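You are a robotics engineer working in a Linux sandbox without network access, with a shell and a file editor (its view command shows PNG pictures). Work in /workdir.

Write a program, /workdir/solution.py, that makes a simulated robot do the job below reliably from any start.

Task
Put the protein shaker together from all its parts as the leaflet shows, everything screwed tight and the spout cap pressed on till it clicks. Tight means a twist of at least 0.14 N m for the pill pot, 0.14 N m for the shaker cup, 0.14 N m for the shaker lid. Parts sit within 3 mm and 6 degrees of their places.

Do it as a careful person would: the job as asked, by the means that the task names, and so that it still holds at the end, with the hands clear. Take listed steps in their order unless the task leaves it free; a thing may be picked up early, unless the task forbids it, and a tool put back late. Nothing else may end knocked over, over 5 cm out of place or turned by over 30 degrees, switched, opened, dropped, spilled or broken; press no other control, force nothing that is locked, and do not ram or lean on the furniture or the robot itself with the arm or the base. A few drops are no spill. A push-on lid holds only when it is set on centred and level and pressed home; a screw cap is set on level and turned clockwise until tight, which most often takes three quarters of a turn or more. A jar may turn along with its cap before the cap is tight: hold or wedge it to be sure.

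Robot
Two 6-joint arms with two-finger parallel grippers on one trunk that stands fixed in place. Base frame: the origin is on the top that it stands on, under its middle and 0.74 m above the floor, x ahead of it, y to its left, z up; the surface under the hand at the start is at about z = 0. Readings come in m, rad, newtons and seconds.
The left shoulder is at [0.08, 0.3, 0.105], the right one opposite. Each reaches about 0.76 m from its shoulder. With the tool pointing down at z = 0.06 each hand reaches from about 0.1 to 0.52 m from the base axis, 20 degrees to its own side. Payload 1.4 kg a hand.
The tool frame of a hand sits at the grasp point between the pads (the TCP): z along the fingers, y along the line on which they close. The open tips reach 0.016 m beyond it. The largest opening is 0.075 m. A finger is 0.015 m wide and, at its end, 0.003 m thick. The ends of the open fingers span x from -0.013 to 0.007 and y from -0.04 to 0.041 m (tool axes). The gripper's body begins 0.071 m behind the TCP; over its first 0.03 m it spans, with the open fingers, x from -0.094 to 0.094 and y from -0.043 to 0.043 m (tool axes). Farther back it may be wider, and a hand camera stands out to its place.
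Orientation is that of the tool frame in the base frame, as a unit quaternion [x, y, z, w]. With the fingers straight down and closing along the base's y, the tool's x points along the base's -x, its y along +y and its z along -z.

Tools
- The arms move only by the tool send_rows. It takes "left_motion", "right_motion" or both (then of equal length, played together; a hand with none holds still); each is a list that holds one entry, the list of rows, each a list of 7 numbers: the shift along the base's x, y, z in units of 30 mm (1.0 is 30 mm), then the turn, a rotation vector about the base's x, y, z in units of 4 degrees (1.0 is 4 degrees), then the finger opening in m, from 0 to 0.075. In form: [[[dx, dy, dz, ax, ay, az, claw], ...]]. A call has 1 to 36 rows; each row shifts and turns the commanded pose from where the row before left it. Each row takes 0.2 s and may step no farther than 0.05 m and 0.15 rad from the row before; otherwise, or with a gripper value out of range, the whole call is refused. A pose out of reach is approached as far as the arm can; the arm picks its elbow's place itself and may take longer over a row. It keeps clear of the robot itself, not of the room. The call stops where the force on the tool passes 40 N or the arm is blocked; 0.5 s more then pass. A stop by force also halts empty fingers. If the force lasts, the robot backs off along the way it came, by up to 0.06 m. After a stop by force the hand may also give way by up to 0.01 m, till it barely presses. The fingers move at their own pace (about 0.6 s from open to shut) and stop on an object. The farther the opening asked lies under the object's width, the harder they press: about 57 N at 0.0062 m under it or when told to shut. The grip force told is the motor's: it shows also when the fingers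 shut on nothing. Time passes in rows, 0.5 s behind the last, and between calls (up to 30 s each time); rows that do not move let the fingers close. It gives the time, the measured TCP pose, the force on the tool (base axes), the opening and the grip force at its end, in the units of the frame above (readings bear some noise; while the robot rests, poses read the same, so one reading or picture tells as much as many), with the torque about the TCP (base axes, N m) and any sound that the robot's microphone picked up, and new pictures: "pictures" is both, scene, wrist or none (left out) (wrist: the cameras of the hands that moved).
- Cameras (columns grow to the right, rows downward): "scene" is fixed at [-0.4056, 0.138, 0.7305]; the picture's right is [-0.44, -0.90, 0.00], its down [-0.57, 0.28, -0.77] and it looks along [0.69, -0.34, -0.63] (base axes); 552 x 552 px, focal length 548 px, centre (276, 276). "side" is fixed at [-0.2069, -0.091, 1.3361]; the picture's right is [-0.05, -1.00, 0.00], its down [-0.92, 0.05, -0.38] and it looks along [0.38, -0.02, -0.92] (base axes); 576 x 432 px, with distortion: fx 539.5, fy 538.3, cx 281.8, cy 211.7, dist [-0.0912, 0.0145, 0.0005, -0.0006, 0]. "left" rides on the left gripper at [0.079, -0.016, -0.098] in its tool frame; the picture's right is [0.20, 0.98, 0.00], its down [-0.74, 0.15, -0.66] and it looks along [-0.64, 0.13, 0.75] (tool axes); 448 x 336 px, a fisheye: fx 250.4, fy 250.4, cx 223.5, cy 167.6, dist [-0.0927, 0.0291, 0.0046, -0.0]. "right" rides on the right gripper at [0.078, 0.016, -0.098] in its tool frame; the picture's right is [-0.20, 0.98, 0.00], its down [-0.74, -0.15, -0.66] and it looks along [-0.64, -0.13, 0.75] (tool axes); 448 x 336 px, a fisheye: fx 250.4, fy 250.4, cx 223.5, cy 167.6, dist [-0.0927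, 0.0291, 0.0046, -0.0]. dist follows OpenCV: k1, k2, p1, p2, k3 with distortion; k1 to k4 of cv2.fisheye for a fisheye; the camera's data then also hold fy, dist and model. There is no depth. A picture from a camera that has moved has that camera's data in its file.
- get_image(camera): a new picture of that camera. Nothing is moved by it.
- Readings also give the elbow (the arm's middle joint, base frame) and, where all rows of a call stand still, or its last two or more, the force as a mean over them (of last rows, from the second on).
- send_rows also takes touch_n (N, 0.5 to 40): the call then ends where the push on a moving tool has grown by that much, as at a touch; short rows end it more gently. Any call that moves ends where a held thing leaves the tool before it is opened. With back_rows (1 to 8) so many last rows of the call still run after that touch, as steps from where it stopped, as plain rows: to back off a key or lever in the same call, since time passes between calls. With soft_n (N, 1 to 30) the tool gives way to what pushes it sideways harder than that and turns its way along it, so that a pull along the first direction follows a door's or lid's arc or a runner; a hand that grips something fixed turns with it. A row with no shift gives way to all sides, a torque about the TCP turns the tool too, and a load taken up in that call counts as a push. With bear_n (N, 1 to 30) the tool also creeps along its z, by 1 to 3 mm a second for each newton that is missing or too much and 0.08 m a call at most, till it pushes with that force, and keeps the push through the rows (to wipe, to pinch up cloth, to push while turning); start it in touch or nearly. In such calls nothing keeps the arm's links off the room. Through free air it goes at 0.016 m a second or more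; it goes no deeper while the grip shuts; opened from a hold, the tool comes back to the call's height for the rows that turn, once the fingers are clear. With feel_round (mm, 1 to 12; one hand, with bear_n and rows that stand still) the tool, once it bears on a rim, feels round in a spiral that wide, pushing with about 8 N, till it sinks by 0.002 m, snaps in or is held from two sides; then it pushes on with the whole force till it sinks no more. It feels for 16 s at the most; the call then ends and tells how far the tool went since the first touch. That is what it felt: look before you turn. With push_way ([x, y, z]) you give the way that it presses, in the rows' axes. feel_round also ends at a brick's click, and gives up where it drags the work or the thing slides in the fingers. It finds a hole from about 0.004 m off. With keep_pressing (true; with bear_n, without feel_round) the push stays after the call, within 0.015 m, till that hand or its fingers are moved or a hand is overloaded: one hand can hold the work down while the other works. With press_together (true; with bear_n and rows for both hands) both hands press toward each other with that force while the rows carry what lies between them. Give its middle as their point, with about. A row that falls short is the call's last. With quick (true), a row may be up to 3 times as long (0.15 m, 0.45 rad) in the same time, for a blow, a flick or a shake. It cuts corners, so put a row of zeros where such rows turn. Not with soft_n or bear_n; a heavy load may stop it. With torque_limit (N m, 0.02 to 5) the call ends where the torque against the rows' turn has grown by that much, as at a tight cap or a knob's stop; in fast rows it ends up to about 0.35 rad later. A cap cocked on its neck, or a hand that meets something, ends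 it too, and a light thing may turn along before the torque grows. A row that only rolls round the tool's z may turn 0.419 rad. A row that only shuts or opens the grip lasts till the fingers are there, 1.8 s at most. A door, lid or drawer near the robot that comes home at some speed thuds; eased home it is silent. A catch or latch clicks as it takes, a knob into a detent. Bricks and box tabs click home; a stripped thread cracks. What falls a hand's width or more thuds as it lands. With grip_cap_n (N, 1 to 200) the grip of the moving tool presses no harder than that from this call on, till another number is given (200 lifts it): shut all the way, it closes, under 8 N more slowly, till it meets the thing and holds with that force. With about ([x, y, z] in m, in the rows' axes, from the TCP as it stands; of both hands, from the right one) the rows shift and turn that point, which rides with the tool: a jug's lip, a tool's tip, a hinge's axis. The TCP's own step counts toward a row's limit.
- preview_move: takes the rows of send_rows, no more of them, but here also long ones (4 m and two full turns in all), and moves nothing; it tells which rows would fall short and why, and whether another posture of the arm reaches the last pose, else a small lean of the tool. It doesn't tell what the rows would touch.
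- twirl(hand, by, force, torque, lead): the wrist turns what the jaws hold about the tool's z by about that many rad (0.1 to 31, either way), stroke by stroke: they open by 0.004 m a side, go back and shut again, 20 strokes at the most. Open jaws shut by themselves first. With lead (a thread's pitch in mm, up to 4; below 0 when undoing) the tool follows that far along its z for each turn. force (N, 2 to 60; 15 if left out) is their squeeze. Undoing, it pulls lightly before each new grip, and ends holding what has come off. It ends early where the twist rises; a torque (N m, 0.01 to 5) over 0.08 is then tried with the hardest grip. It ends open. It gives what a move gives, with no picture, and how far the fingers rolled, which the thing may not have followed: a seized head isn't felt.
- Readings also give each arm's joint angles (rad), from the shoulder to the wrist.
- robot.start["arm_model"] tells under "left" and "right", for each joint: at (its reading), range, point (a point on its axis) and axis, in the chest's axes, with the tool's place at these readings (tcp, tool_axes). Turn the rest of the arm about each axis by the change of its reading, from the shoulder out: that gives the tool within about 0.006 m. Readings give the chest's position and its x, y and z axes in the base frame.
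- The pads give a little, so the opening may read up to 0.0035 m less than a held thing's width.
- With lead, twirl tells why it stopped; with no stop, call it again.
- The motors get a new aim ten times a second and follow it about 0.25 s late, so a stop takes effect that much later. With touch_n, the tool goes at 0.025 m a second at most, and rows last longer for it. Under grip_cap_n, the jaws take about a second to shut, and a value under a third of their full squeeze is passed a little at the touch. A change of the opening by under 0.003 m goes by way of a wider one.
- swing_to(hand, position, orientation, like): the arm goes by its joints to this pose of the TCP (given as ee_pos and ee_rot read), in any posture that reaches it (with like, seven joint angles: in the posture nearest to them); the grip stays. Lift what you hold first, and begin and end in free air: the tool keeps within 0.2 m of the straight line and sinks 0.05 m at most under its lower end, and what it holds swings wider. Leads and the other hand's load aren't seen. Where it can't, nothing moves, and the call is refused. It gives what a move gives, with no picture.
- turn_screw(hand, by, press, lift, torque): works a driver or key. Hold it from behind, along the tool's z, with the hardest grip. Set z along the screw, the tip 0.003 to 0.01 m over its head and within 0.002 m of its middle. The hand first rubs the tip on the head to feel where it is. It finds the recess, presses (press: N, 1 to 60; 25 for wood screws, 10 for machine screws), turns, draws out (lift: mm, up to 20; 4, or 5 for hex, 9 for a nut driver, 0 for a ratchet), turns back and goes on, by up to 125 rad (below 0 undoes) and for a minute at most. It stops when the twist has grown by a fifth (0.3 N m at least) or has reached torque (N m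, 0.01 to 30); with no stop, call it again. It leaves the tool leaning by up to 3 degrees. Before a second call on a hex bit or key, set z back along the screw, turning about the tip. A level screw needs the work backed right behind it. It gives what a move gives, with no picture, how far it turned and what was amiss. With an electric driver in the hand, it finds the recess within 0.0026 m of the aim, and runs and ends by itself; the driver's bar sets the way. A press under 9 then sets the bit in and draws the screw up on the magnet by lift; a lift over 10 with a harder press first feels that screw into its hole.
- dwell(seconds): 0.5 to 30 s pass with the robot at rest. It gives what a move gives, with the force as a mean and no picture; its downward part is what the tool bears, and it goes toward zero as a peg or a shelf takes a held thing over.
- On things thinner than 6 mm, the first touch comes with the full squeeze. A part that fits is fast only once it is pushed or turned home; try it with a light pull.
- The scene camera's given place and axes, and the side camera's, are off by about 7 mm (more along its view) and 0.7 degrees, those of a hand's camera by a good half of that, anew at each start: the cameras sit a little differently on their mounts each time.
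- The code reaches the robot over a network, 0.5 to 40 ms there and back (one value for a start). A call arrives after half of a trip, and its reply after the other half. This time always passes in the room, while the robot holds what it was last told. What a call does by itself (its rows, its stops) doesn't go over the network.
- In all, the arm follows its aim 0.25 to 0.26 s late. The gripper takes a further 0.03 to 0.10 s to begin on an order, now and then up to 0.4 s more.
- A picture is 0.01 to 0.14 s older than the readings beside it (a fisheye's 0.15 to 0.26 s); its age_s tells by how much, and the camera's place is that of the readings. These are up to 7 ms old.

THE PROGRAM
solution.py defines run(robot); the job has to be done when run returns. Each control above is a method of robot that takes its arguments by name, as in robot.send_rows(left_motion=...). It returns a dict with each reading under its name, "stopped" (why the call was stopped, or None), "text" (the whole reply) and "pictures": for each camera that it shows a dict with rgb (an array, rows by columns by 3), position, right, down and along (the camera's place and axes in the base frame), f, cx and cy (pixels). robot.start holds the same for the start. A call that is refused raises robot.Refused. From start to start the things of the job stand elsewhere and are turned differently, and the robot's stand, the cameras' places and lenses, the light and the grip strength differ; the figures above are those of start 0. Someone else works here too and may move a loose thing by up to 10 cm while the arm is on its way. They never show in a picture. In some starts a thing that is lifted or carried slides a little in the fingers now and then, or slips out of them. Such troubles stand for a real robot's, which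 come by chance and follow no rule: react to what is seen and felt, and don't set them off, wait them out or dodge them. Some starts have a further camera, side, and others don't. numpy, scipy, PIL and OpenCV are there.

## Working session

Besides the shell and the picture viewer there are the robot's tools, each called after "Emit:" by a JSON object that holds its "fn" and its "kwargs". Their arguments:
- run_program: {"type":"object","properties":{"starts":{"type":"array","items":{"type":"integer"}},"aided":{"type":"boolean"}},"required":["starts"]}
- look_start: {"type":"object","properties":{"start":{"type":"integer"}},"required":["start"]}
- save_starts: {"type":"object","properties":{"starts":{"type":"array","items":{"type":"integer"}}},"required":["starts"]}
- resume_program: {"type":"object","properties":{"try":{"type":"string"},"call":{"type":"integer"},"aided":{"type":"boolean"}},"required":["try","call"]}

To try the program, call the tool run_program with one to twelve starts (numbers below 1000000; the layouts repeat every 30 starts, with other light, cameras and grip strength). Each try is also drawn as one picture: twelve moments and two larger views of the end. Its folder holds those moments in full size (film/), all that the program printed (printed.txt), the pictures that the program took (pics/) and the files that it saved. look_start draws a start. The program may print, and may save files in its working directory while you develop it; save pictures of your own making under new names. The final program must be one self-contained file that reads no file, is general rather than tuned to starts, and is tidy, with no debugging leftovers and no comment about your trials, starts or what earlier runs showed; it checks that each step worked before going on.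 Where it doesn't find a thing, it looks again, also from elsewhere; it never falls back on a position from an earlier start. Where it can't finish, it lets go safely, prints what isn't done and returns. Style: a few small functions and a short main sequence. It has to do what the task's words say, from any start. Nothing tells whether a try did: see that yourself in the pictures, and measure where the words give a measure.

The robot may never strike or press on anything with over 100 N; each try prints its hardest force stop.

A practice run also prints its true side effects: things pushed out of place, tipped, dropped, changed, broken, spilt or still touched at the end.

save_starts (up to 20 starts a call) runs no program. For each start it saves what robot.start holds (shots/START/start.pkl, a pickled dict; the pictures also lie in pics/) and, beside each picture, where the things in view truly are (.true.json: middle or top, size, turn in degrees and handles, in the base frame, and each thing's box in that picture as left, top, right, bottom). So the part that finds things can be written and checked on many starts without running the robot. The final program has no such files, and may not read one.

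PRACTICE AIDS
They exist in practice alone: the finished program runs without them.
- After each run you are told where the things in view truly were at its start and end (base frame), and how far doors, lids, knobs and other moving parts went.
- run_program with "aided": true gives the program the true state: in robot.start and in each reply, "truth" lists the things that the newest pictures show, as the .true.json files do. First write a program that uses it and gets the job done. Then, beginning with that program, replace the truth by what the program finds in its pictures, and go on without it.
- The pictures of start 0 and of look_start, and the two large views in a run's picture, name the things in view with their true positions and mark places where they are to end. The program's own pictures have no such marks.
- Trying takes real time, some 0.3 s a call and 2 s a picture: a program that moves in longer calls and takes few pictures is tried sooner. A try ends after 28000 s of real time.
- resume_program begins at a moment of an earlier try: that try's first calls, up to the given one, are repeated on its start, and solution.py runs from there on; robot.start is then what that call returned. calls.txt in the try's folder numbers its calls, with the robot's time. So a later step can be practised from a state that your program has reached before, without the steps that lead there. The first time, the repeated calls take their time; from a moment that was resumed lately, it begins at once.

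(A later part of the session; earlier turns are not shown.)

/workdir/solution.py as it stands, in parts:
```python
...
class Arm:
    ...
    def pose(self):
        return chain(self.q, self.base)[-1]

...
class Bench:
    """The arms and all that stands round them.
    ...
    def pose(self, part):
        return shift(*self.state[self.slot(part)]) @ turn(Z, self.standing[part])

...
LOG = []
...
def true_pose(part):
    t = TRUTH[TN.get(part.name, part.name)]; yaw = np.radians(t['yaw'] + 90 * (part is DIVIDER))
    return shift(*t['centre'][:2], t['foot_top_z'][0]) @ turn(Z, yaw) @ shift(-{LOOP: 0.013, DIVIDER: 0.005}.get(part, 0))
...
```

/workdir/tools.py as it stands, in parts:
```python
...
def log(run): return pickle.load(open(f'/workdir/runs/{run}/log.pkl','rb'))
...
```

```bash
cd /workdir && cat src/5_arm.py src/6_bench.py
```

```text
# ---------------------------------------------------------------- the arms

STIFFNESS = np.array([400, 480, 320, 13, 13, 13])


class Arm:
    """One arm. Its poses are true ones: the errors of its joints' readings, as far as known, are allowed for."""

    def __init__(self, robot, name, errors):
        self.robot, self.name, self.errors, self.side = robot, name, errors, 1 if name == 'left' else -1
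        self.base, self.reply, self.opening = shift(0.06, 0.3 * self.side, 0.1053), robot.start, OPEN
        self.aim, self.target, self.load, self.held = self.reading, self.pose, None, None
        self.mount, _ = find_mount(robot.start['pictures'][name], self.reading, self.read('width'))

    def read(self, what):
        return np.array(self.reply[f'{self.name}_{what}'])

    @property
    def reading(self):
        return frame(self.read('ee_pos'), Rotation.from_quat(self.read('ee_rot')).as_matrix())

    @property
    def q(self):
        q = angles(self.reading, self.base)
        return q + self.error(q)

    @property
    def pose(self):
        return chain(self.q, self.base)[-1]

    def error(self, q):
        """True less read angles: an offset for each joint, and the sag of the wrist."""
        return self.errors[:6] + np.multiply.outer(self.errors[6] * np.sin(q[..., 1:4].sum(-1)), np.eye(6)[3])

    def solve(self, poses):
        """The true angles for poses of the tool; NaN where they are out of reach."""
        q = angles(poses, self.base)
        read = q - self.error(q)
        return np.where(np.all((read > LOWEST + 0.04) & (read < HIGHEST - 0.04), -1, keepdims=True), q, np.nan)

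    def jacobian(self, q, point):
        """How a point that rides with the tool shifts, and how it turns, with each joint."""
        joints = [(T[:3, axis], T[:3, 3]) for T, axis in zip(chain(q, self.base), AXES)]
        return np.array([np.r_[np.cross(axis, point - origin), axis] for axis, origin in joints]).T

    def balls(self, q, opening):
        """Centres and radii of balls that cover the arm and what it carries."""
        fingers = [(FINGER_BALLS + [0, opening / 2, 0, 0]) * [1, side, 1, 1] for side in (-1, 1)]
        hand = [HAND_BALLS * [1, -self.side, 1, 1]] + fingers
        if self.load:
            cover = cover_of(self.load)
            hand.append(np.c_[apply(self.held, cover[:, :3]), cover[:, 3]])
        frames, links = chain(q, self.base), {**LINK_BALLS, 6: np.vstack(hand)}
        return (np.concatenate([apply(frames[k], b[:, :3]) for k, b in links.items()], -2),
                np.concatenate([b[:, 3] for b in links.values()]))

    def send(self, aims, rest=1, **options):
        """Plays read poses as rows, and then rests. Raises Trouble if the arm is stopped or falls short."""
        steps = [difference(A, B) / ([0.03] * 3 + [4 * DEG] * 3) for A, B in zip([self.aim, *aims], aims)]
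        rows = [[*map(float, step), float(self.opening)] for step in steps + [np.zeros(6)] * rest]
        self.aim = aims[-1] if len(aims) else self.aim
        for first in range(0, len(rows), 36):
            self.reply = self.robot.send_rows(**{f'{self.name}_motion': [rows[first:first + 36]]}, **options)
            if self.reply['stopped'] or 'out of reach' in self.reply['text']:
                self.aim, self.target = self.reading, self.pose
                raise Trouble(f"the {self.name} arm stopped: {self.reply['stopped'] or 'out of reach'}")

    def follow(self, path, pace=1.0, push=0.0, **options):
        """Goes through closely spaced true angles. With push, the tool bears down with that many newtons."""
        if np.isnan(path).any():
            raise Trouble(f'the {self.name} arm cannot reach')
        poses = chain(path, self.base)[-1]
        self.target = poses[-1]
        bearing = np.array([-push * self.jacobian(q, T[:3, 3])[Z] / STIFFNESS for q, T in zip(path, poses)])
        path = np.vstack([angles(self.aim, self.base), (path - self.error(path) + bearing)[1:]])
        poses = chain(path, self.base)[-1]
        steps = np.array([difference(A, B) for A, B in zip(poses, poses[1:])])
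        effort = np.maximum(norm(steps[:, :3], axis=1) / 0.035, norm(steps[:, 3:], axis=1) / 0.125) / pace
        done = np.r_[0, np.cumsum(effort + 1e-9)]
        marks = np.linspace(0, done[-1], int(done[-1]) + 2)[1:]
        path = np.stack([np.interp(marks, done, joint) for joint in path.T], 1)
        self.send(chain(path, self.base)[-1], **options)

    def glide(self, pose, **options):
        """Goes to a pose on a straight line."""
        start = self.target
        twist = difference(start, pose)
        poses = np.array([nudge(s * twist, start[:3, 3]) @ start for s in np.linspace(0, 1, 12)])
        self.follow(angles(poses, self.base), **options)

    def grip(self, opening, force=200, **options):
        self.opening = min(opening, OPEN)
        self.send([], grip_cap_n=force, **options)

    def view(self):
        """A new picture from the hand's camera, and the fingers as shapes that hide things in it."""
        self.reply = self.robot.send_rows(**{f'{self.name}_motion': [[[0.0] * 6 + [float(self.opening)]]]},
                                          pictures='wrist')
        view, y = View(self.reply['pictures'][self.name], self.pose @ self.mount), self.read('width') / 2
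        boxes = [(np.diag([1, side, 1, 1]), np.array(low) * MM + [0, y, 0], np.array(high) * MM + [0, y, 0])
                 for side in (-1, 1) for low, high in (((-9, 0, -12), (8, 6, 17)), ((-35, 0, -90), (8, 20, -12)))]
        return view, [(Shape(boxes=boxes), self.pose)]


def cover_of(part):
    """Balls (x, y, z, radius) that cover a part."""
    heights = np.linspace(0.01, max(part.height - 0.015, 0.01), int(part.height / 0.025) + 1)
    return np.array([(0, 0, z, part.radius) for z in heights]
                    + [(x, 0, z1 / 2, r1) for _, r1, _, z1, x in part.shape.tubes if x])


# ---------------------------------------------------------------- what is known of the bench

class Bench:
    """The arms and all that stands round them.

    A Kalman filter keeps the errors of the arms' joints and the places of the parts, from what the hands see."""

    def __init__(self, robot):
        self.robot, self.state = robot, np.zeros(14 + 2 * len(PARTS))
        self.doubt = np.diag(np.r_[np.tile([1.5, 1.5, 1.5, 1.5, 1.5, 3, 0.5], 2) * DEG, np.ones(2 * len(PARTS))]**2)
        self.arms = [Arm(robot, name, self.state[7 * k:7 * k + 7]) for k, name in enumerate(('left', 'right'))]
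        self.shaker, self.standing, self.done = stack(PARTS[:1]), {}, 1

    def other(self, arm):
        return self.arms[arm is self.arms[0]]

    def slot(self, part):
        return 14 + 2 * (PARTS.index(part) if part in PARTS else 0) + np.arange(2)

    def pose(self, part):
        return shift(*self.state[self.slot(part)]) @ turn(Z, self.standing[part])

    def note(self, part, pose, doubt):
        """Takes a part to stand at a pose, and forgets where it stood."""
        k = self.slot(part)
        self.doubt[k], self.doubt[:, k] = 0, 0
        self.state[k], self.doubt[k, k], self.standing[part] = pose[:2, 3], doubt**2, heading(pose)

    def sensitivity(self, arm, part, point):
        """How the place and the lean that an arm sees of a part depend on the state."""
        H, J = np.zeros((5, len(self.state))), arm.jacobian(arm.q, point)[:5]
        H[:, 7 * self.arms.index(arm) + np.arange(7)] = -np.c_[J, J[:, 3] * np.sin(arm.q[1:4].sum())]
        H[[X, Y], self.slot(part)] = 1
        return H

    def learn(self, arm, part, seen):
        """Takes in a sighting of a part that stands on the table, unless it cannot be one."""
        point = apply(seen.pose, np.array([0, 0, seen.height]))
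        H = self.sensitivity(arm, part, point)
        miss = np.r_[point - self.pose(part)[:3, 3] - [0, 0, seen.height], -seen.pose[Y, Z], seen.pose[X, Z]]
        noise = seen.doubt + np.diag([0.0008**2] * 3 + [0.008**2] * 2)
        weights = inv(H @ self.doubt @ H.T + noise)
        if miss @ weights @ miss > 25:
            return False
        gain = self.doubt @ H.T @ weights
        self.state += gain @ miss
        self.doubt -= gain @ H @ self.doubt
        self.standing[part] = self.standing[part] if part.round else heading(seen.pose)
        return True

    def look(self, arm, near=0.4):
        """Measures the parts that the hand's camera sees where they are thought to be, and names them."""
        view, hiding = arm.view()
        seen = []
        self.doubt[range(14), range(14)] += (0.03 * DEG)**2
        for part in sorted(self.standing, key=lambda p: norm(self.pose(p)[:3, 3] - view.eye)):
            pose = self.pose(part)
            if norm(pose[:3, 3] + [0, 0, part.height] - view.eye) < near:
                H = self.sensitivity(arm, part, pose[:3, 3])[:3]
                spread = 0.004 + 2 * np.sqrt(np.trace(H @ self.doubt @ H.T))
                others = hiding + [(p.shape, self.pose(p)) for p in self.standing if p is not part]
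                sighting = fit(view, part.shape, pose, min(spread, 0.03), others)
                if sighting.score > 0.3 and self.learn(arm, part, sighting):
                    seen.append(part)
                    view.pose = arm.pose @ arm.mount
        return seen

    def room(self, arm, q, opening=OPEN, skip=(), floor=-0.03, other=None):
        """How far the arm keeps from everything at the angles q; -1 where they are NaN."""
        room, valid = np.full(q.shape[:-1], -1.0), ~np.isnan(q).any(-1)
        centres, radii = arm.balls(q[valid], opening)
        posts = np.array([(0.06, 0.3 * arm.side, 0.062, 0.15), (0.06, -0.3 * arm.side, 0.062, 0.15), (-0.01, 0, 0.05, 0.7)]
                         + [(x, y, r, part.height) for part in self.standing if part not in skip
                            for x, y, _, r in self.footprint(part)])
        aside = np.hypot(centres[..., X, None] - posts[:, X], centres[..., Y, None] - posts[:, Y]) - posts[:, 2]
        above = centres[..., Z, None] - posts[:, 3]
        gaps = np.where(np.minimum(aside, above) > 0, np.hypot(aside, above), np.maximum(aside, above))
        gaps[:, 4:, 0] = np.minimum(gaps[:, 4:, 0], norm(centres[:, 4:, None] - centres[:, None, :2], axis=-1).min(-1) - 0.04)
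        gaps[:, :6, 0] = 1
        gaps = np.minimum.reduce([gaps.min(-1), centres[..., Z] - floor, self.surroundings.distance(centres)])
        partner = self.other(arm)
        places, sizes = partner.balls(partner.q if other is None else other, partner.opening)
        gaps = np.minimum(gaps, (cdist(centres.reshape(-1, 3), places) - sizes).min(1).reshape(gaps.shape))
        room[valid] = (gaps - radii).min(-1)
        return room

    def footprint(self, part):
        cover = cover_of(part)
        cover = cover[np.unique(cover[:, X], return_index=True)[1]]
        return np.c_[apply(self.pose(part), cover[:, :3]), cover[:, 3]]


# ---------------------------------------------------------------- getting about

def stations(arm):
    """Angles of the arm with the hand well above the table."""
    bearing, reach, z, tilt, swing = grid(np.arange(-100, 101, 20) * DEG, [0.16, 0.24, 0.32, 0.4], [0.15, 0.24, 0.33],
                                          np.array([0, 20, 45]) * DEG, np.array([-60, 0, 60]) * DEG).T
    q = arm.solve(shift(*arm.base[:2, 3], z) @ turn(Z, bearing) @ shift(reach) @ turn(Z, swing) @ turn(Y, np.pi - tilt))
    return q[~np.isnan(q).any(1)]


def route(bench, arm, goal):
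    """Closely spaced angles from where the arm is to the goal, on a short way that keeps clear."""
    def room(q):
        return bench.room(arm, q, arm.opening if not arm.load else arm.load.width, floor=0.02)

    def walk(a, b):
        return np.linspace(nodes[a], nodes[b], int(np.abs(nodes[a] - nodes[b]).max() / 0.06) + 2)

    def toll(a, b):
        gap = room(walk(a, b))
        gone = np.linspace(0, cost[a, b], len(gap))
        least = np.minimum(0.012, np.minimum(gap[0] + 0.02 * gone, gap[-1] + 0.02 * gone[::-1]) - 0.003)
        return np.inf if (gap < least).any() else cost[a, b] * (1 + 4 * np.exp(-gap / 0.02).mean())

    ends = np.array([arm.q, goal])
    raised = arm.solve(shift(z=np.array([0.04, 0.08, 0.12]))[:, None] @ chain(ends, arm.base)[-1]).reshape(-1, 6)
    free = stations(arm)
    free = free[np.argsort(cdist(free, ends).sum(1))]
    free = free[room(free) > 0.025]
    nodes = np.vstack([ends, raised[room(raised) > 0], free[:25], free[25::8]])
    cost, known = cdist(nodes * LEVERS, nodes * LEVERS) + 0.1, set()
    while True:
        total, before = dijkstra(cost, indices=1, return_predecessors=True)
        if np.isinf(total[0]):
            raise Trouble(f'no free way for the {arm.name} arm')
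        way = [0]
        while way[-1] != 1:
            way.append(before[way[-1]])
        legs = list(zip(way, way[1:]))
        if known.issuperset(legs):
            return np.vstack([walk(a, b) for a, b in legs])
        for a, b in set(legs) - known:
            cost[a, b] = cost[b, a] = toll(a, b)
            known |= {(a, b), (b, a)}


def travel(bench, arm, pose):
    goal = arm.solve(pose)
    if np.isnan(goal).any():
        raise Trouble(f'the {arm.name} arm cannot reach')
    if np.abs(goal - arm.q).max() > 0.02:
        arm.follow(route(bench, arm, goal), pace=0.8 if arm.load else 1.0, rest=2)
        arm.aim = arm.reading


def resting_place(bench, arm):
    """Angles at which the arm is folded up, clear of things and out of the other's way."""
    bearing, z = grid(np.arange(-90, 91, 10) * DEG, [0.24, 0.3]).T
    q = arm.solve(shift(*arm.base[:2, 3], z) @ turn(Z, bearing) @ shift(0.19) @ turn(Y, np.pi - 35 * DEG))
    return q[np.argmax(np.minimum(bench.room(arm, q), 0.05) - 0.02 * np.abs(bearing - 0.3 * arm.side) - 0.02 * z)]


def park(bench, arm):
    travel(bench, arm, chain(resting_place(bench, arm), arm.base)[-1])
```

```bash
cd /workdir && cat src/7_task.py src/aided.py src/dev.py src/x.py src/y.py; cat build.sh ed.py replay.py tools.py fake.py
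```

```text
# ---------------------------------------------------------------- choosing how to do a step

Plan = namedtuple('Plan', 'room arm tilt side')
ENOUGH, AMPLE, HOVER = 0.004, 0.02, 0.025
HOLDS = {CUP: (0.054, (65,)), LID: (0.08, (65, 75)), CAP: (0.08, (65, 75))}


def rise(part):
    """How far above its grip the open hand is clear of a part."""
    return max(part.height - part.grip_z + 0.035, 0.045)


def room_from_above(bench, arm, poses, part, skip, height=0.0):
    """The room that the hand has at poses of a grip on a part, and on its way down to them."""
    q = arm.solve(np.stack([poses, shift(z=max(rise(part), height) + 0.005) @ poses]))
    return bench.room(arm, q, min(part.width + 0.02, OPEN), skip, other=arm.partner_rest).min(0)


def pick_rooms(bench, arm, part, tilt):
    return room_from_above(bench, arm, bench.pose(part) @ grasps(part.grip_x, part.grip_z, part.sides, tilt), part, [part])


def seat_rooms(bench, arm, part, tilt):
    """The room at each heading of the hand as it holds a part on the shaker; to screw it, over a short stroke."""
    seat = shift(*bench.pose(bench.shaker)[:2, 3], part.seat)
    rooms = room_from_above(bench, arm, seat @ grasps(0, part.grip_z, ROUND * DEG, tilt), part, [part, bench.shaker],
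                            bench.shaker.height + HOVER - part.seat)
    return np.min([np.roll(rooms, k) for k in range(-2, 3)], 0) if part in SCREWED else rooms


def hold_poses(arm, foot, z, tilts):
    """Poses of the hand as it holds a vessel from the side, and as it stands back before that."""
    bearing = np.arctan2(*(foot - arm.base)[[Y, X], 3])
    side, tilt = grid(bearing + np.arange(-50, 51, 10) * DEG, np.array(tilts) * DEG).T
    poses = shift(*foot[:3, 3]) @ grasps(0, z, side, tilt)
    return poses, shift(-0.06 * np.cos(side), -0.06 * np.sin(side), 0.015) @ poses, np.abs(side - bearing)


def best_hold(bench, arm, foot, z, tilts, skip, other=None):
    poses, backs, swing = hold_poses(arm, foot, z, tilts)
    rooms = bench.room(arm, arm.solve(np.stack([poses, backs])), skip=skip, other=other).min(0)
    k = np.argmax(np.minimum(rooms, AMPLE) - 0.005 * swing)
    return rooms[k], poses[k], backs[k]


def plan(bench, part):
    """The arm and the grip that leave the most room for bringing a part to the shaker, and the room without fetching."""
    plans, at_shaker = [], -1
    for arm in bench.arms:
        helper = bench.other(arm)
        holding = best_hold(bench, helper, bench.pose(bench.shaker), *HOLDS[part], [part, bench.shaker],
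                            helper.partner_rest)[0] if part in HOLDS else 1
        for tilt in part.tilts if holding > -1 else ():
            seating, rooms = min(seat_rooms(bench, arm, part, tilt).max(), holding), pick_rooms(bench, arm, part, tilt)
            k = np.argmax(np.minimum(rooms, AMPLE) - 0.003 * swing_of(arm, bench.pose(part), part.sides))
            plans.append(Plan(min(seating, rooms[k], AMPLE) - 0.01 * (tilt - part.tilts[0]), arm, tilt, part.sides[k]))
            at_shaker = max(at_shaker, seating)
    return max(plans, key=lambda p: p.room, default=Plan(-1, None, 0, 0)), at_shaker


def swing_of(arm, pose, sides):
    """How far headings of the hand, counted from a pose's, are from pointing away from the shoulder."""
    return np.abs((heading(pose) + sides - np.arctan2(*(pose - arm.base)[[Y, X], 3]) + np.pi) % (2 * np.pi) - np.pi)


def site_worth(bench):
    """How well the steps that are left could be done with the shaker where it is."""
    shaker, standing, worth = bench.shaker, dict(bench.standing), 0.2
    for k in range(bench.done, len(PARTS)):
        best, at_shaker = plan(bench, PARTS[k])
        worth += max(best.room, -0.02) if at_shaker > ENOUGH else -1
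        del bench.standing[PARTS[k]], bench.standing[bench.shaker]
        bench.shaker = stack(PARTS[:k + 1])
        bench.standing[bench.shaker] = 0.0
        if worth < -0.5:
            break
    bench.shaker, bench.standing = shaker, standing
    return worth


# ---------------------------------------------------------------- handling

def pick(bench, arm, part, tilt, side):
    """Looks at a part from close by, grips it and lifts it."""
    grip, arm.opening = grasps(part.grip_x, part.grip_z, side, tilt), min(part.width + 0.02, OPEN)
    travel(bench, arm, shift(z=rise(part)) @ bench.pose(part) @ grip)
    if part not in bench.look(arm, near=0.25):
        raise Trouble(f'the {part.name} is not where it was')
    pose = bench.pose(part)
    arm.glide(shift(z=rise(part) - 0.012) @ pose @ grip, rest=0)
    arm.glide(pose @ grip, pace=0.4)
    arm.grip(0)
    if not -0.005 < arm.read('width') - part.width < 0.002:
        raise Trouble(f'the fingers missed the {part.name}')
    arm.load, arm.held = part, inv(arm.pose) @ pose
    del bench.standing[part]
    arm.glide(shift(z=rise(part)) @ pose @ grip, pace=0.5)
    sight_load(bench, arm, arm)


def sight_load(bench, arm, eye, against=None):
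    """Measures how a part sits in the hand; with against, in relation to that thing in the same picture."""
    view, hiding = eye.view()
    load = arm.pose @ arm.held
    near = [(against.shape, bench.pose(against))] if against else []
    seen = fit(view, arm.load.shape, load, 0.006, hiding + near, lean=0.02)
    if seen.score < 0.3:
        raise Trouble(f'the {arm.load.name} is not seen in the hand')
    off = np.zeros(3)
    if against:
        base = fit(view, against.shape, bench.pose(against), 0.008, hiding + [(arm.load.shape, seen.pose)], lean=0.02)
        if base.score < 0.3:
            raise Trouble(f'the {against.name} is not where it was')
        top = np.array([0, 0, against.height - 0.005])
        off = apply(bench.pose(against), top) - apply(base.pose, top)
    arm.held = inv(arm.pose) @ shift(*off) @ seen.pose


def carry(arm, foot, heading_of_hand):
    """The pose of the tool that sets the load upright with its foot at a point."""
    pose = shift(*foot) @ inv(arm.held)
    return shift(*foot) @ turn(Z, heading_of_hand - heading(pose)) @ inv(arm.held)


def let_go(arm, gap=0.016):
    part, arm.load = arm.load, None
    arm.grip(part.width + gap)
    arm.glide(shift(z=rise(part)) @ arm.pose, pace=0.5)


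def take_hold(bench, arm, pose, back, part, where):
    """Grips a vessel from the side, going by a close look at it."""
    arm.opening = OPEN
    travel(bench, arm, back)
    view, hiding = arm.view()
    seen = fit(view, part.shape, where, 0.012, hiding)
    if seen.score < 0.3:
        raise Trouble(f'the {part.name} is not where it was')
    point = np.array([0, 0, (pose - where)[Z, 3]])
    off = shift(*(apply(seen.pose, point) - apply(where, point)))
    arm.glide(off @ back, rest=0)
    arm.glide(off @ pose, pace=0.4)
    arm.grip(0, 30)
    if abs(arm.read('width') - 0.057) > 0.003:
        raise Trouble(f'the fingers missed the {part.name}')


def give_up_hold(arm):
    arm.grip(OPEN)
    arm.glide(shift(-0.06 * np.cos(heading(arm.pose)), -0.06 * np.sin(heading(arm.pose)), 0.015) @ arm.pose, pace=0.5)


def free_spots(bench, part):
    """Places on the bare table with room for a part and the fingers round it."""
    spots = grid(np.arange(0.12, 0.5, 0.03), np.arange(-0.3, 0.31, 0.03), [0.0])
    clear = bench.surroundings.distance(spots + [0, 0, 0.02])
    for other in set(bench.standing) - {part}:
        posts = bench.footprint(other)
        clear = np.minimum(clear, (cdist(spots[:, :2], posts[:, :2]) - posts[:, 3]).min(1))
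    return shift(*spots[clear > part.radius + 0.025].T)


def best_spot(bench, arm, part, tilt, worth):
    """Where, and with which heading of the hand, an arm had best set a part down; first the spot's worth."""
    spots, standing, state, doubt = free_spots(bench, part), dict(bench.standing), bench.state.copy(), bench.doubt.copy()
    rooms = room_from_above(bench, arm, spots[:, None] @ grasps(part.grip_x, part.grip_z, ROUND * DEG, tilt), part, [part])
    options = [(-np.inf, None, None)]
    for spot, room in zip(spots, rooms):
        if room.max() > ENOUGH:
            bench.note(part, spot, 0.01)
            k = np.argmax(np.minimum(room, AMPLE) - 0.003 * swing_of(arm, spot, ROUND * DEG))
            options.append((worth(bench) + min(room[k], AMPLE), spot, ROUND[k] * DEG))
    bench.standing, bench.state[:], bench.doubt = standing, state, doubt
    return max(options, key=lambda option: option[0])


def set_down(bench, arm, spot, side):
    part = arm.load
    travel(bench, arm, carry(arm, spot[:3, 3] + [0, 0, 0.05], side))
    sight_load(bench, arm, arm)
    arm.glide(carry(arm, spot[:3, 3] + [0, 0, 0.008], side), pace=0.5, rest=0)
    arm.glide(carry(arm, spot[:3, 3], side), pace=0.15, push=2)
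    bench.note(part, arm.pose @ arm.held, 0.003)
    let_go(arm)
    bench.look(arm, near=0.25)


def relocate(bench, part, worth):
    """Moves a part, with whichever arm can, to the spot that is worth the most."""
    options = []
    for arm in bench.arms:
        for tilt in np.array([0, 15, 30, 45]) * DEG:
            rooms = pick_rooms(bench, arm, part, tilt)
            if rooms.max() > 0:
                options.append((min(rooms.max(), AMPLE) - 0.01 * tilt, arm, tilt, part.sides[rooms.argmax()]))
    for _, arm, tilt, side in sorted(options, key=lambda option: -option[0]):
        value, spot, side_there = best_spot(bench, arm, part, tilt, worth)
        if value > 0:
            park(bench, bench.other(arm))
            pick(bench, arm, part, tilt, side)
            set_down(bench, arm, spot, side_there)
            return
    raise Trouble(f'no way to move the {part.name} within reach')


# ---------------------------------------------------------------- the steps

PITCH, THREAD = 0.003, 0.0045


def stroke_of(bench, arm, foot, widest):
    """The headings between which the hand is free to turn its load about a foot point, the first the greater."""
    sides = np.arctan2(*(foot[:2] - arm.base[:2, 3])[::-1]) + np.arange(-120, 121, 5) * DEG
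    q = arm.solve(np.array([carry(arm, foot, side) for side in sides]))
    rooms = bench.room(arm, q, min(arm.load.width + 0.016, OPEN), [bench.shaker])
    spans = [(min(b - a, widest / (5 * DEG)) + 400 * min(rooms[a:b + 1].min(), 0.015) - 0.01 * abs(a + b - 48), a, b)
             for a in range(49) for b in range(a + 3, 49) if rooms[a:b + 1].min() > -0.002 and (b - a) * 5 * DEG <= widest]
    if not spans:
        raise Trouble(f'no room to turn the {arm.load.name}')
    _, a, b = max(spans)
    return sides[b], sides[a]


def line_up(bench, arm, eye, side):
    """Brings the load over the shaker, till its foot is just above the rim and seen to be in line."""
    top = bench.pose(bench.shaker)[:3, 3] + [0, 0, bench.shaker.height]
    for height in (0.016, 0.008, 0.004):
        arm.glide(carry(arm, top + [0, 0, height], side), pace=0.3)
        sight_load(bench, arm, eye, bench.shaker)
        print('      off', ((arm.pose @ arm.held)[:3, 3] - top - [0, 0, height]) * 1e3, np.degrees((arm.pose @ arm.held)[:2, 2])); tshow(arm.load, bench.shaker); status(arm)


def turn_load(arm, foot, start, end, push, **options):
    """Turns the load about the upright through its foot, going down by the thread's pitch."""
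    sides = np.linspace(start, end, int(abs(end - start) / 0.05) + 2)
    poses = [carry(arm, foot + [0, 0, PITCH * min(side - start, 0) / (2 * np.pi)], side) for side in sides]
    arm.follow(angles(np.array(poses), arm.base), push=push, **options)


def grip_anew(arm, foot, start, end):
    arm.grip(arm.load.width + 0.016)
    turn_load(arm, foot, start, end, 0)
    arm.grip(0)


class Surroundings:
    def __init__(self):
        t = TRUTH['leaflet']
        self.leaflet = shift(*t['centre'][:2]) @ turn(Z, np.radians(t['yaw'] + 90)) @ shift(-0.0965)
        self.pods = np.array([t['centre'] for n, t in TRUTH.items() if 'pod' in n] + [[9, 9, 0]])
    def distance(self, c):
        x, y, z = np.moveaxis(apply(inv(self.leaflet), c.reshape(-1, 3)).reshape(c.shape), -1, 0)
        board = np.maximum.reduce([(0.13 * z - 0.265 * x) / 0.295, z - 0.265, y - 0.21])
        pods = cdist(c.reshape(-1, 3), self.pods).min(1).reshape(x.shape) - 0.035
        return np.minimum.reduce([board - 0.01, 0.19 - x, pods, 0.6 - y])

def survey(bench):
    bench.surroundings = Surroundings()
    for part in [bench.shaker] + PARTS[1:]:
        if TN.get(part.name, part.name) in TRUTH: bench.note(part, true_pose(part) @ shift(0.004, -0.004), 0.01)
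    for arm in bench.arms: park(bench, arm)
    for arm in bench.arms:
        been = [arm.q]
        for _ in range(6):
            q = stations(arm); q = q[bench.room(arm, q, floor=0.04) > 0.03]
            cam = chain(q, arm.base)[-1] @ arm.mount
            P = apply(inv(cam), np.array([bench.pose(p)[:3, 3] for p in bench.standing]))
            d = norm(P, axis=-1); inside = (np.abs(np.arctan2(P[..., 0], P[..., 2])) < 0.8) & (np.abs(np.arctan2(P[..., 1], P[..., 2])) < 0.58) & (d < 0.4)
            k = np.argmax(np.sqrt((inside / d**2).sum(1)) * cdist(q, been).min(1))
            been.append(q[k]); arm.follow(route(bench, arm, q[k]))
            seen = bench.look(arm)
            for part in PARTS[1:]:
                if part not in bench.standing and TN.get(part.name, part.name) in TRUTH: bench.note(part, true_pose(part), 0.01)
        print(arm.name, 'off', np.degrees(arm.errors))
        park(bench, arm)
    print('err', [((bench.pose(p) - true_pose(p))[:2, 3] * 1e3).round(1).tolist() for p in bench.standing])
    for arm in bench.arms: bench.other(arm).partner_rest = arm.q

# ================================================================ practice only
import pickle, time as _time, traceback
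np.set_printoptions(precision=1, suppress=True, linewidth=200)
LOG = []
TN = {'scoop': 'powder scoop', 'divider': 'pill divider', 'cup': 'shaker cup', 'lid': 'shaker lid', 'shaker': 'powder pot'}
TRUTH = {}
class Spy:
    def __init__(s, robot):
        s.robot, s.start, s.Refused = robot, robot.start, robot.Refused
        s.keep('start', {}, robot.start)
    def keep(s, name, kw, r):
        LOG.append((name, kw, r))
        for t in r.get('truth') or []: TRUTH[t['name']] = t
        x = [l for l in r['text'].split('\n') if not l.startswith(('left_', 'right_', 'chest', 'time', 'right joints', 'left joints', 'truth'))]
        if any(x) and name != 'start': print(f'   #{len(LOG)-1} TEXT', ' / '.join(x)[:300])
        return r
    def __getattr__(s, name):
        return lambda **kw: s.keep(name, kw, getattr(s.robot, name)(**kw))
def true_pose(part):
    t = TRUTH[TN.get(part.name, part.name)]; yaw = np.radians(t['yaw'] + 90 * (part is DIVIDER))
    return shift(*t['centre'][:2], t['foot_top_z'][0]) @ turn(Z, yaw) @ shift(-{LOOP: 0.013, DIVIDER: 0.005}.get(part, 0))
def tshow(*parts):
    if TRUTH: print('      true', ' | '.join(f"{p.name} {true_pose(p)[:3,3]*1e3} yaw {TRUTH[TN.get(p.name,p.name)]['yaw']} tilt {TRUTH[TN.get(p.name,p.name)]['tilt']}" for p in parts))
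def status(arm, tag=''):
    d = difference(arm.aim, arm.reading)
    print(f'   #{len(LOG)-1} {arm.name[0]} {tag} p', arm.pose[:3, 3] * 1e3, 'hd %.1f' % np.degrees(heading(arm.pose)), 'e', d[:3] * 1e3, np.degrees(d[3:]), 'F', arm.read('force'), 'T', arm.read('ft_torque').tolist(), 'w', arm.read('width'), arm.read('grasp_force'))
_run = run
def run(robot):
    t = _time.process_time()
    try: _run(Spy(robot))
    except Exception: print(traceback.format_exc()[-900:])
    print('calls', len(LOG), 'cpu %.0f' % (_time.process_time() - t))
    if not globals().get('REPLAY'): pickle.dump(LOG, open('log.pkl', 'wb'))
def built(bench):
    del bench.standing[bench.shaker]
    bench.done += 1
    bench.shaker = stack(PARTS[:bench.done]); bench.standing[bench.shaker] = 0.0
def fetch(bench, part):
    try: return fetch0(bench, part)
    except Trouble as t:
        print(t); bench.robot.get_image(camera='scene'); bench.note(part, true_pose(part), 0.01); return fetch0(bench, part)
def fetch0(bench, part):
    b, a = plan(bench, part); print(part.name, '%.3f %.3f' % (b.room, a), b.arm and b.arm.name, np.degrees([b.tilt, b.side]))
    park(bench, bench.other(b.arm))
    pick(bench, b.arm, part, b.tilt, b.side); arm = b.arm
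    status(arm, 'picked'); print('      load', (arm.pose @ arm.held)[:3, 3] * 1e3, np.degrees((arm.pose @ arm.held)[:2, 2])); tshow(part)
    rooms = seat_rooms(bench, arm, part, b.tilt)
    side = ROUND[np.argmax(np.minimum(rooms, AMPLE) - 0.003 * swing_of(arm, bench.pose(bench.shaker), ROUND * DEG - heading(bench.pose(bench.shaker))))] * DEG
    return arm, side
def insert(bench, part, drop=0):
    arm, side = fetch(bench, part)
    foot = bench.pose(bench.shaker)[:3, 3]
    travel(bench, arm, carry(arm, foot + [0, 0, bench.shaker.height + HOVER], side))
    line_up(bench, arm, arm, side)
    arm.glide(carry(arm, foot + [0, 0, part.seat + drop], side), pace=0.2, pictures='wrist'); status(arm, 'down'); tshow(part, bench.shaker)
    let_go(arm, 0.006); arm.view(); tshow(part, bench.shaker); built(bench)
def run(robot):
    bench = Bench(robot)
    survey(bench)
    insert(bench, SCOOP, 0.013)
    arm, side = fetch(bench, PILL_POT)
    foot = bench.pose(bench.shaker)[:3, 3] + [0, 0, PILL_POT.seat + THREAD]
    a, b = stroke_of(bench, arm, foot, 180 * DEG); print('stroke', np.degrees([a, b]))
    travel(bench, arm, carry(arm, foot + [0, 0, 0.03], a))
    line_up(bench, arm, arm, a)
    arm.glide(carry(arm, foot, a), pace=0.1, push=10, pictures='wrist'); status(arm, 'set'); tshow(PILL_POT, POWDER_POT)
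    left = 470 * DEG
    while True:
        e = max(b, a - left); left -= a - e
        turn_load(arm, foot, a, e, 12, pictures='wrist'); status(arm, 'turned'); tshow(PILL_POT, POWDER_POT)
        foot = foot - [0, 0, PITCH * (a - e) / 2 / np.pi]
        if left < 0.01: break
        grip_anew(arm, foot, e, a); status(arm, 'regrip')
    built(bench); del bench.standing[bench.shaker]
    arm.load, arm.held = bench.shaker, arm.held @ shift(z=-PILL_POT.seat)
    arm.glide(shift(z=0.06) @ arm.pose, pace=0.4); sight_load(bench, arm, arm); tshow(PILL_POT, POWDER_POT, SCOOP)
    helper = bench.other(arm); opts = []
    for foot in grid(np.arange(0.18, 0.45, 0.03), np.arange(-0.15, 0.16, 0.03), [0.09, 0.11]):
        load, arm.load = arm.load, None
        poses, backs, swing = hold_poses(helper, shift(*foot), 0.014, (80, 90))
        rooms = bench.room(helper, helper.solve(np.stack([poses, backs])), floor=0, other=helper.partner_rest).min(0)
        arm.load = load
        for k in np.flatnonzero(rooms > ENOUGH):
            side = heading(poses[k]) - arm.side * np.pi / 2
            r = bench.room(arm, arm.solve(np.array([carry(arm, foot, side + d) for d in (-0.45, 0, 0.45)]))).min()
            opts.append((min(r, rooms[k], 0.03) - 0.01 * swing[k], foot, poses[k], backs[k], side))
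    v, foot, pose, back, side = max(opts, key=lambda o: o[0]); print('air', v, foot * 1e3, np.degrees([side, heading(pose)]), pose[2, 2])
    travel(bench, arm, carry(arm, foot, side + 0.4))
    take_hold(bench, helper, pose, back, bench.shaker, shift(*foot)); status(helper, 'hold'); tshow(PILL_POT, POWDER_POT, SCOOP)
    robot.get_image(camera='scene'); helper.view(); arm.view()
    a = side + 0.4
    for s in range(3):
        for k in range(9):
            turn_load(arm, foot, a - k * 5 * DEG, a - (k + 1) * 5 * DEG, 0.01, pictures='wrist'); status(arm, 'turn')
            print('        helper', np.array(arm.reply[helper.name + '_ft_torque']).tolist(), arm.reply[helper.name + '_force'], 'rel', TRUTH['pill pot']['yaw'] - TRUTH['powder pot']['yaw'], TRUTH['pill pot']['foot_top_z'][0] - TRUTH['powder pot']['foot_top_z'][0])
            if abs(arm.read('ft_torque')[2]) > 0.6: return
        grip_anew(arm, foot, a - 45 * DEG, a)
def run(robot):
    bench = Bench(robot); survey(bench)
    for arm in bench.arms:
        for part in list(bench.standing):
            for tilt in (10 * DEG, 32 * DEG):
                bench.note(part, true_pose(part), 0.002)
                rooms = pick_rooms(bench, arm, part, tilt)
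                k = np.argmax(np.minimum(rooms, AMPLE) - 0.003 * swing_of(arm, bench.pose(part), part.sides))
                if rooms[k] > 0.005:
                    try: travel(bench, arm, shift(z=rise(part)) @ bench.pose(part) @ grasps(part.grip_x, part.grip_z, part.sides[k], tilt)); arm.view()
                    except Trouble as t: print(part.name, t)
        park(bench, arm)
#!/bin/bash
# ./build.sh extra files -> solution.py
cd /workdir; cat src/[1-7]_*.py "$@" > solution.py; python3 -m py_compile solution.py
def sub(f,a,b,n=1):
    f='/workdir/src/'+f if '/' not in f else f
    s=open(f).read(); assert s.count(a)>=1,(f,a); assert n==0 or s.count(a)==n,(f,a,s.count(a)); open(f,'w').write(s.replace(a,b))
# python3 replay.py RUN [first_call last_call]: re-runs solution.py on the recorded replies, draws the fits
import sys; from tools import *
RUN=sys.argv[1]; REC=log(RUN); LO_,HI_=(int(sys.argv[2]),int(sys.argv[3])) if len(sys.argv)>3 else (0,-1)
class Done(BaseException): pass
class Fake:
    Refused=ValueError
    def __init__(s): s.start=REC[0][2]; s.k=0
    def __getattr__(s,name):
        def f(**kw):
            s.k+=1
            if s.k>=len(REC) or (HI_>0 and s.k>HI_): raise Done
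            if REC[s.k][0]!=name or set(kw)!=set(REC[s.k][1]): print('DIVERGED at',s.k,name,set(kw),set(REC[s.k][1])); raise Done
            return REC[s.k][2]
        return f
REPLAY=True
src=sys.argv[4] if len(sys.argv)>4 else 'solution.py'
exec(compile(open(src).read(),src,'exec'))
IMS=[]; _fit=fit; F=Fake()
def fit(view,shape,pose,spread,others=(),**kw):
    s=_fit(view,shape,pose,spread,others,**kw)
    if LO_<=F.k<=HI_ and s.doubt is not None:
        P0,_=outline(view,shape,pose,others); P,_=outline(view,shape,s.pose,others)
        if len(P):
            uv=view.project(P); c=(uv.min(0)+uv.max(0))/2; h=max(np.ptp(uv,axis=0).max()/2+10,25); z=160/h
            im=gam(crop(np.clip(view.image,0,255).astype(np.uint8),c,h,z)).copy()[:319,:319]
            for u in (uv-c+h)*z: cv2.circle(im,(int(round(u[0])),int(round(u[1]))),1,(255,255,0),-1)
            cv2.putText(im,f'#{F.k} s{s.score:.2f} {(s.pose-pose)[:3,3]*1e3}',(2,14),0,0.45,(255,255,255),1); IMS.append(im)
    return s
try: run(F)
except Done: pass
if IMS: sheet(IMS[:24],6 if len(IMS)>4 else 4,'v/a.png')
import pickle, json, numpy as np, cv2, glob, os
from PIL import Image
def load(s): return pickle.load(open(f'/workdir/shots/{s}/start.pkl','rb'))
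def truth(s):
    T={}
    for f in glob.glob(f'/workdir/shots/{s}/pics/*.true.json'):
        for t in json.load(open(f))['things']: T.setdefault(t['name'],t)
    return T
def sheet(ims,cols,fn,scale=1.0):
    h=max(i.shape[0] for i in ims); w=max(i.shape[1] for i in ims)
    rows=(len(ims)+cols-1)//cols
    S=np.zeros((rows*h,cols*w,3),np.uint8)
    for k,i in enumerate(ims):
        S[(k//cols)*h:(k//cols)*h+i.shape[0],(k%cols)*w:(k%cols)*w+i.shape[1]]=i
    if scale!=1: S=cv2.resize(S,None,fx=scale,fy=scale,interpolation=cv2.INTER_CUBIC if scale>1 else cv2.INTER_AREA)
    Image.fromarray(S).save(fn)
def log(run): return pickle.load(open(f'/workdir/runs/{run}/log.pkl','rb'))
def crop(im,c,h,s):
    M=np.array([[s,0,s*(h-c[0])],[0,s,s*(h-c[1])]],float)
    return cv2.warpAffine(im,M,(int(2*h*s),int(2*h*s)),flags=cv2.INTER_CUBIC)
def gam(im,g=0.7): return (255*(im/255.)**g).astype(np.uint8)
# kinematic dry run without pictures
import sys; from tools import *
class Fake:
    Refused=ValueError
    def __init__(s,k):
        s.start=load(k); s.start['truth']=list(truth(k).values()); s.r=dict(s.start); s.r['text']=''
    def send_rows(s,**kw):
        r=dict(s.r)
        for h in ('left','right'):
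            for row in kw.get(h+'_motion',[[]])[0]:
                assert np.linalg.norm(row[:3])*.03<.05 and np.linalg.norm(row[3:6])*np.radians(4)<.15,row
                r[h+'_ee_pos']=np.array(r[h+'_ee_pos'])+np.array(row[:3])*.03
                r[h+'_ee_rot']=(Rotation.from_rotvec(np.radians(4)*np.array(row[3:6]))*Rotation.from_quat(r[h+'_ee_rot'])).as_quat()
        s.r=r; return r
REPLAY=True
exec(open('solution.py').read())
Bench.look=lambda s,a,near=0:list(s.standing)
for k in sys.argv[1:]: TRUTH.clear(); LOG.clear(); print('start',k); run(Fake(int(k)))
```

View /workdir/start0/pics/000_scene.png

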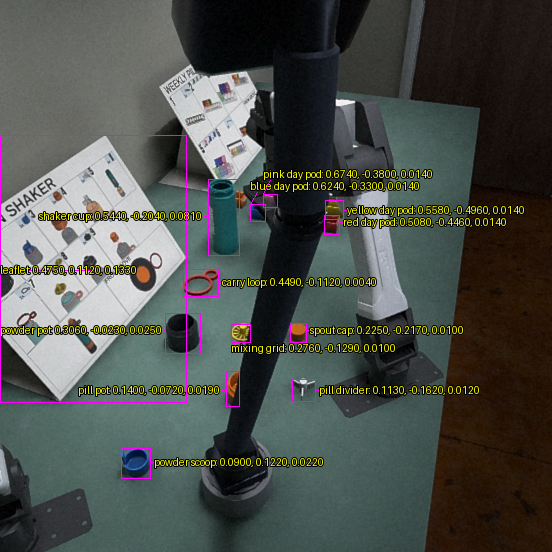

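```bash
cd /workdir && ls runs && ls runs/014_start9 | head && head -c 2500 runs/014_start9/printed.txt && python3 -c "
from tools import *
L=log('014_start9')
print(len(L),[k for k,l in enumerate(L) if l[2].get('pictures')])
print(L[0][2].keys())
print(L[0][2]['truth'])
"
```

```text
003_start0
004_start4
005_start4
006_start4
007_start4
008_start34
008_start4
009_start34
009_start4
009_start64
010_start4
011_start4
012_start4
013_start4
014_start0
014_start17
014_start21
014_start9
calls.txt
film
film.png
log.pkl
pics
printed.txt
solution.py
left off [-1.9 -0.1 -0.9 -1.4 -2.7  0.1  0.7]
right off [-1.9  0.4 -0.5  0.9 -1.1  4.9  2.4]
err [[6.6, 1.6], [10.0, -2.1], [8.0, -0.3], [-1.1, -5.1], [33.6, -15.0], [4.9, -3.3], [-0.8, -1.7], [4.3, 0.8], [1.8, -2.8]]
   #49 TEXT right hand out of reach, approached as far as the arm can: row 18 (row 18: the arm would meet the other arm; short by 0.009 m and 0.017 rad)
shaker the right arm stopped: out of reach
   #50 TEXT right hand out of reach, approached as far as the arm can: row 1 (row 1: the arm would meet the other arm; short by 0.014 m and 0.035 rad)
shaker the right arm stopped: out of reach
calls 74 cpu 6
74 [0, 4, 6, 8, 10, 12, 14, 17, 19, 21, 23, 25, 27, 30, 32, 35, 37, 39, 41, 43, 45, 47, 52, 54, 56, 58, 60, 62, 64, 66, 68, 70, 72]
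dict_keys(['stopped', 'text', 'time', 'left_ee_pos', 'left_ee_rot', 'left_force', 'left_ft_torque', 'left_width', 'left_grasp_force', 'left_joint angles', 'left_elbow', 'right_ee_pos', 'right_ee_rot', 'right_force', 'right_ft_torque', 'right_width', 'right_grasp_force', 'right_joint angles', 'right_elbow', 'chest position', 'chest axes', 'truth', 'pictures', 'arm_model'])
[{'name': 'powder pot', 'centre': [0.268, 0.112, 0.025], 'size': [0.058, 0.058, 0.049], 'yaw': -103.0, 'tilt': 0, 'foot_top_z': [0.0, 0.049]}, {'name': 'powder scoop', 'centre': [0.545, 0.167, 0.022], 'size': [0.036, 0.036, 0.043], 'yaw': -17.0, 'tilt': 0, 'foot_top_z': [0.0, 0.043]}, {'name': 'pill divider', 'centre': [0.48, -0.154, 0.012], 'size': [0.039, 0.034, 0.024], 'yaw': -50.0, 'tilt': 0, 'foot_top_z': [0.0, 0.025]}, {'name': 'carry loop', 'centre': [0.435, -0.001, 0.004], 'size': [0.085, 0.059, 0.008], 'yaw': -98.0, 'tilt': 0, 'foot_top_z': [0.0, 0.008]}, {'name': 'mixing grid', 'centre': [0.332, -0.217, 0.01], 'size': [0.044, 0.043, 0.02], 'yaw': 4.0, 'tilt': 0, 'foot_top_z': [0.0, 0.02]}, {'name': 'pill pot', 'centre': [0.379, 0.106, 0.019], 'size': [0.058, 0.058, 0.038], 'yaw': -136.0, 'tilt': 0, 'foot_top_z': [0.0, 0.038]}, {'name': 'shaker cup', 'centre': [0.549, 0.009, 0.081], 'size': [0.058, 0.058, 0.162], 'yaw': -78.0, 'tilt': 0, 'foot_top_z': [0.0, 0.162]}, {'name': 'shaker lid', 'centre': [0.241, 0.022, 0.016], 'size': [0.058, 0.058, 0.032], 'yaw': -15.0, 'tilt': 0, 'foot_top_z': [0.0, 0.032]}, {'name': 'spout cap', 'centre': [0.4, -0.109, 0.01], 'size': [0.03, 0.03, 0.02], 'yaw': -163.0, 'tilt': 0, 'foot_top_z': [0.0, 0.02]}, {'name': 'leaflet', 'centre': [0.353, 0.336, 0.133], 'size': [0.42, 0.193, 0.265], 'yaw': -2.0, 'tilt': 0, 'foot_top_z': [0.0, 0.265]}]
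```

```bash
cd /workdir && cat > src/z.py <<'E'
_learn = Bench.learn
def learn(s, arm, part, seen):
    m = (seen.pose - s.pose(part))[:3, 3] * 1e3
    ok = _learn(s, arm, part, seen)
    print(len(LOG)-1, arm.name[0], part.name.ljust(12), 'd %.2f s %.2f' % (norm(seen.pose[:3,3]-(arm.pose@arm.mount)[:3,3]), seen.score), m, np.degrees(seen.pose[:2,2]), 'sd', np.sqrt(np.diag(seen.doubt))[:3]*1e3, ok, 'err', (s.pose(part) - true_pose(part))[:2, 3] * 1e3, np.degrees(arm.errors))
    return ok
Bench.learn = learn
E
cat runs/014_start9/solution.py src/z.py > /tmp/s.py; python3 replay.py 014_start9 4 8 /tmp/s.py
```

```text
4 l shaker       d 0.31 s 0.46 [ -1.5  16.6 -14.1] [ 3.2 -0.7] sd [0.4 0.5 0.9] True err [5.5 1.1] [-1.  -0.8 -1.2 -0.3 -2.   1.1 -0. ]
4 l lid          d 0.33 s 0.61 [-3.3 10.1  6.4] [ 1.8 -2.1] sd [0.5 1.4 1.7] True err [ 2.  -0.1] [-1.3 -0.6 -0.8 -0.8 -2.4  1.3  0. ]
4 l pill pot     d 0.36 s 0.46 [13.8 -5.8 -2.1] [0.  0.6] sd [1.3 0.9 1.5] True err [ 5.9 -3.5] [-1.7 -0.8 -0.7 -0.6 -2.6  1.   0. ]
6 l shaker       d 0.30 s 0.43 [-6.4 -1.5 -2.2] [0.4 0.6] sd [0.6 0.3 0.9] True err [ 7.4 -2.1] [-1.5  0.3 -1.6 -1.  -2.4 -0.2  0. ]
6 l lid          d 0.31 s 0.51 [-1.9  3.1  5.4] [ 2.1 -1.7] sd [0.8 0.9 1.5] True err [ 5.1 -2.3] [-1.8  0.1 -1.2 -1.3 -2.6 -0.5  0. ]
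6 l pill pot     d 0.37 s 0.47 [ 0.6 -0.5 -1.7] [-0.2  1.6] sd [3.4 1.1 3.1] True err [ 7.5 -3. ] [-1.8  0.1 -1.1 -1.3 -2.6 -0.6  0.1]
8 l shaker       d 0.28 s 0.40 [-1.6 -1.5 -1. ] [ 3.  -0.2] sd [0.6 0.3 0.8] True err [ 7.8 -1.3] [-1.7 -0.4 -0.8 -1.5 -2.7 -0.4  0.2]
8 l lid          d 0.30 s 0.55 [-2.4  1.8  4.7] [ 1.6 -0.3] sd [0.8 1.  1.2] True err [ 5.2 -2.1] [-1.7 -0.3 -0.7 -1.6 -2.7 -0.3  0.4]
8 l pill pot     d 0.36 s 0.45 [ 1.9 -2.  -2.3] [0.3 1.7] sd [1.7 0.6 1.3] True err [ 8.2 -3.3] [-1.7 -0.3 -0.8 -1.5 -2.7 -0.3  0.5]
```

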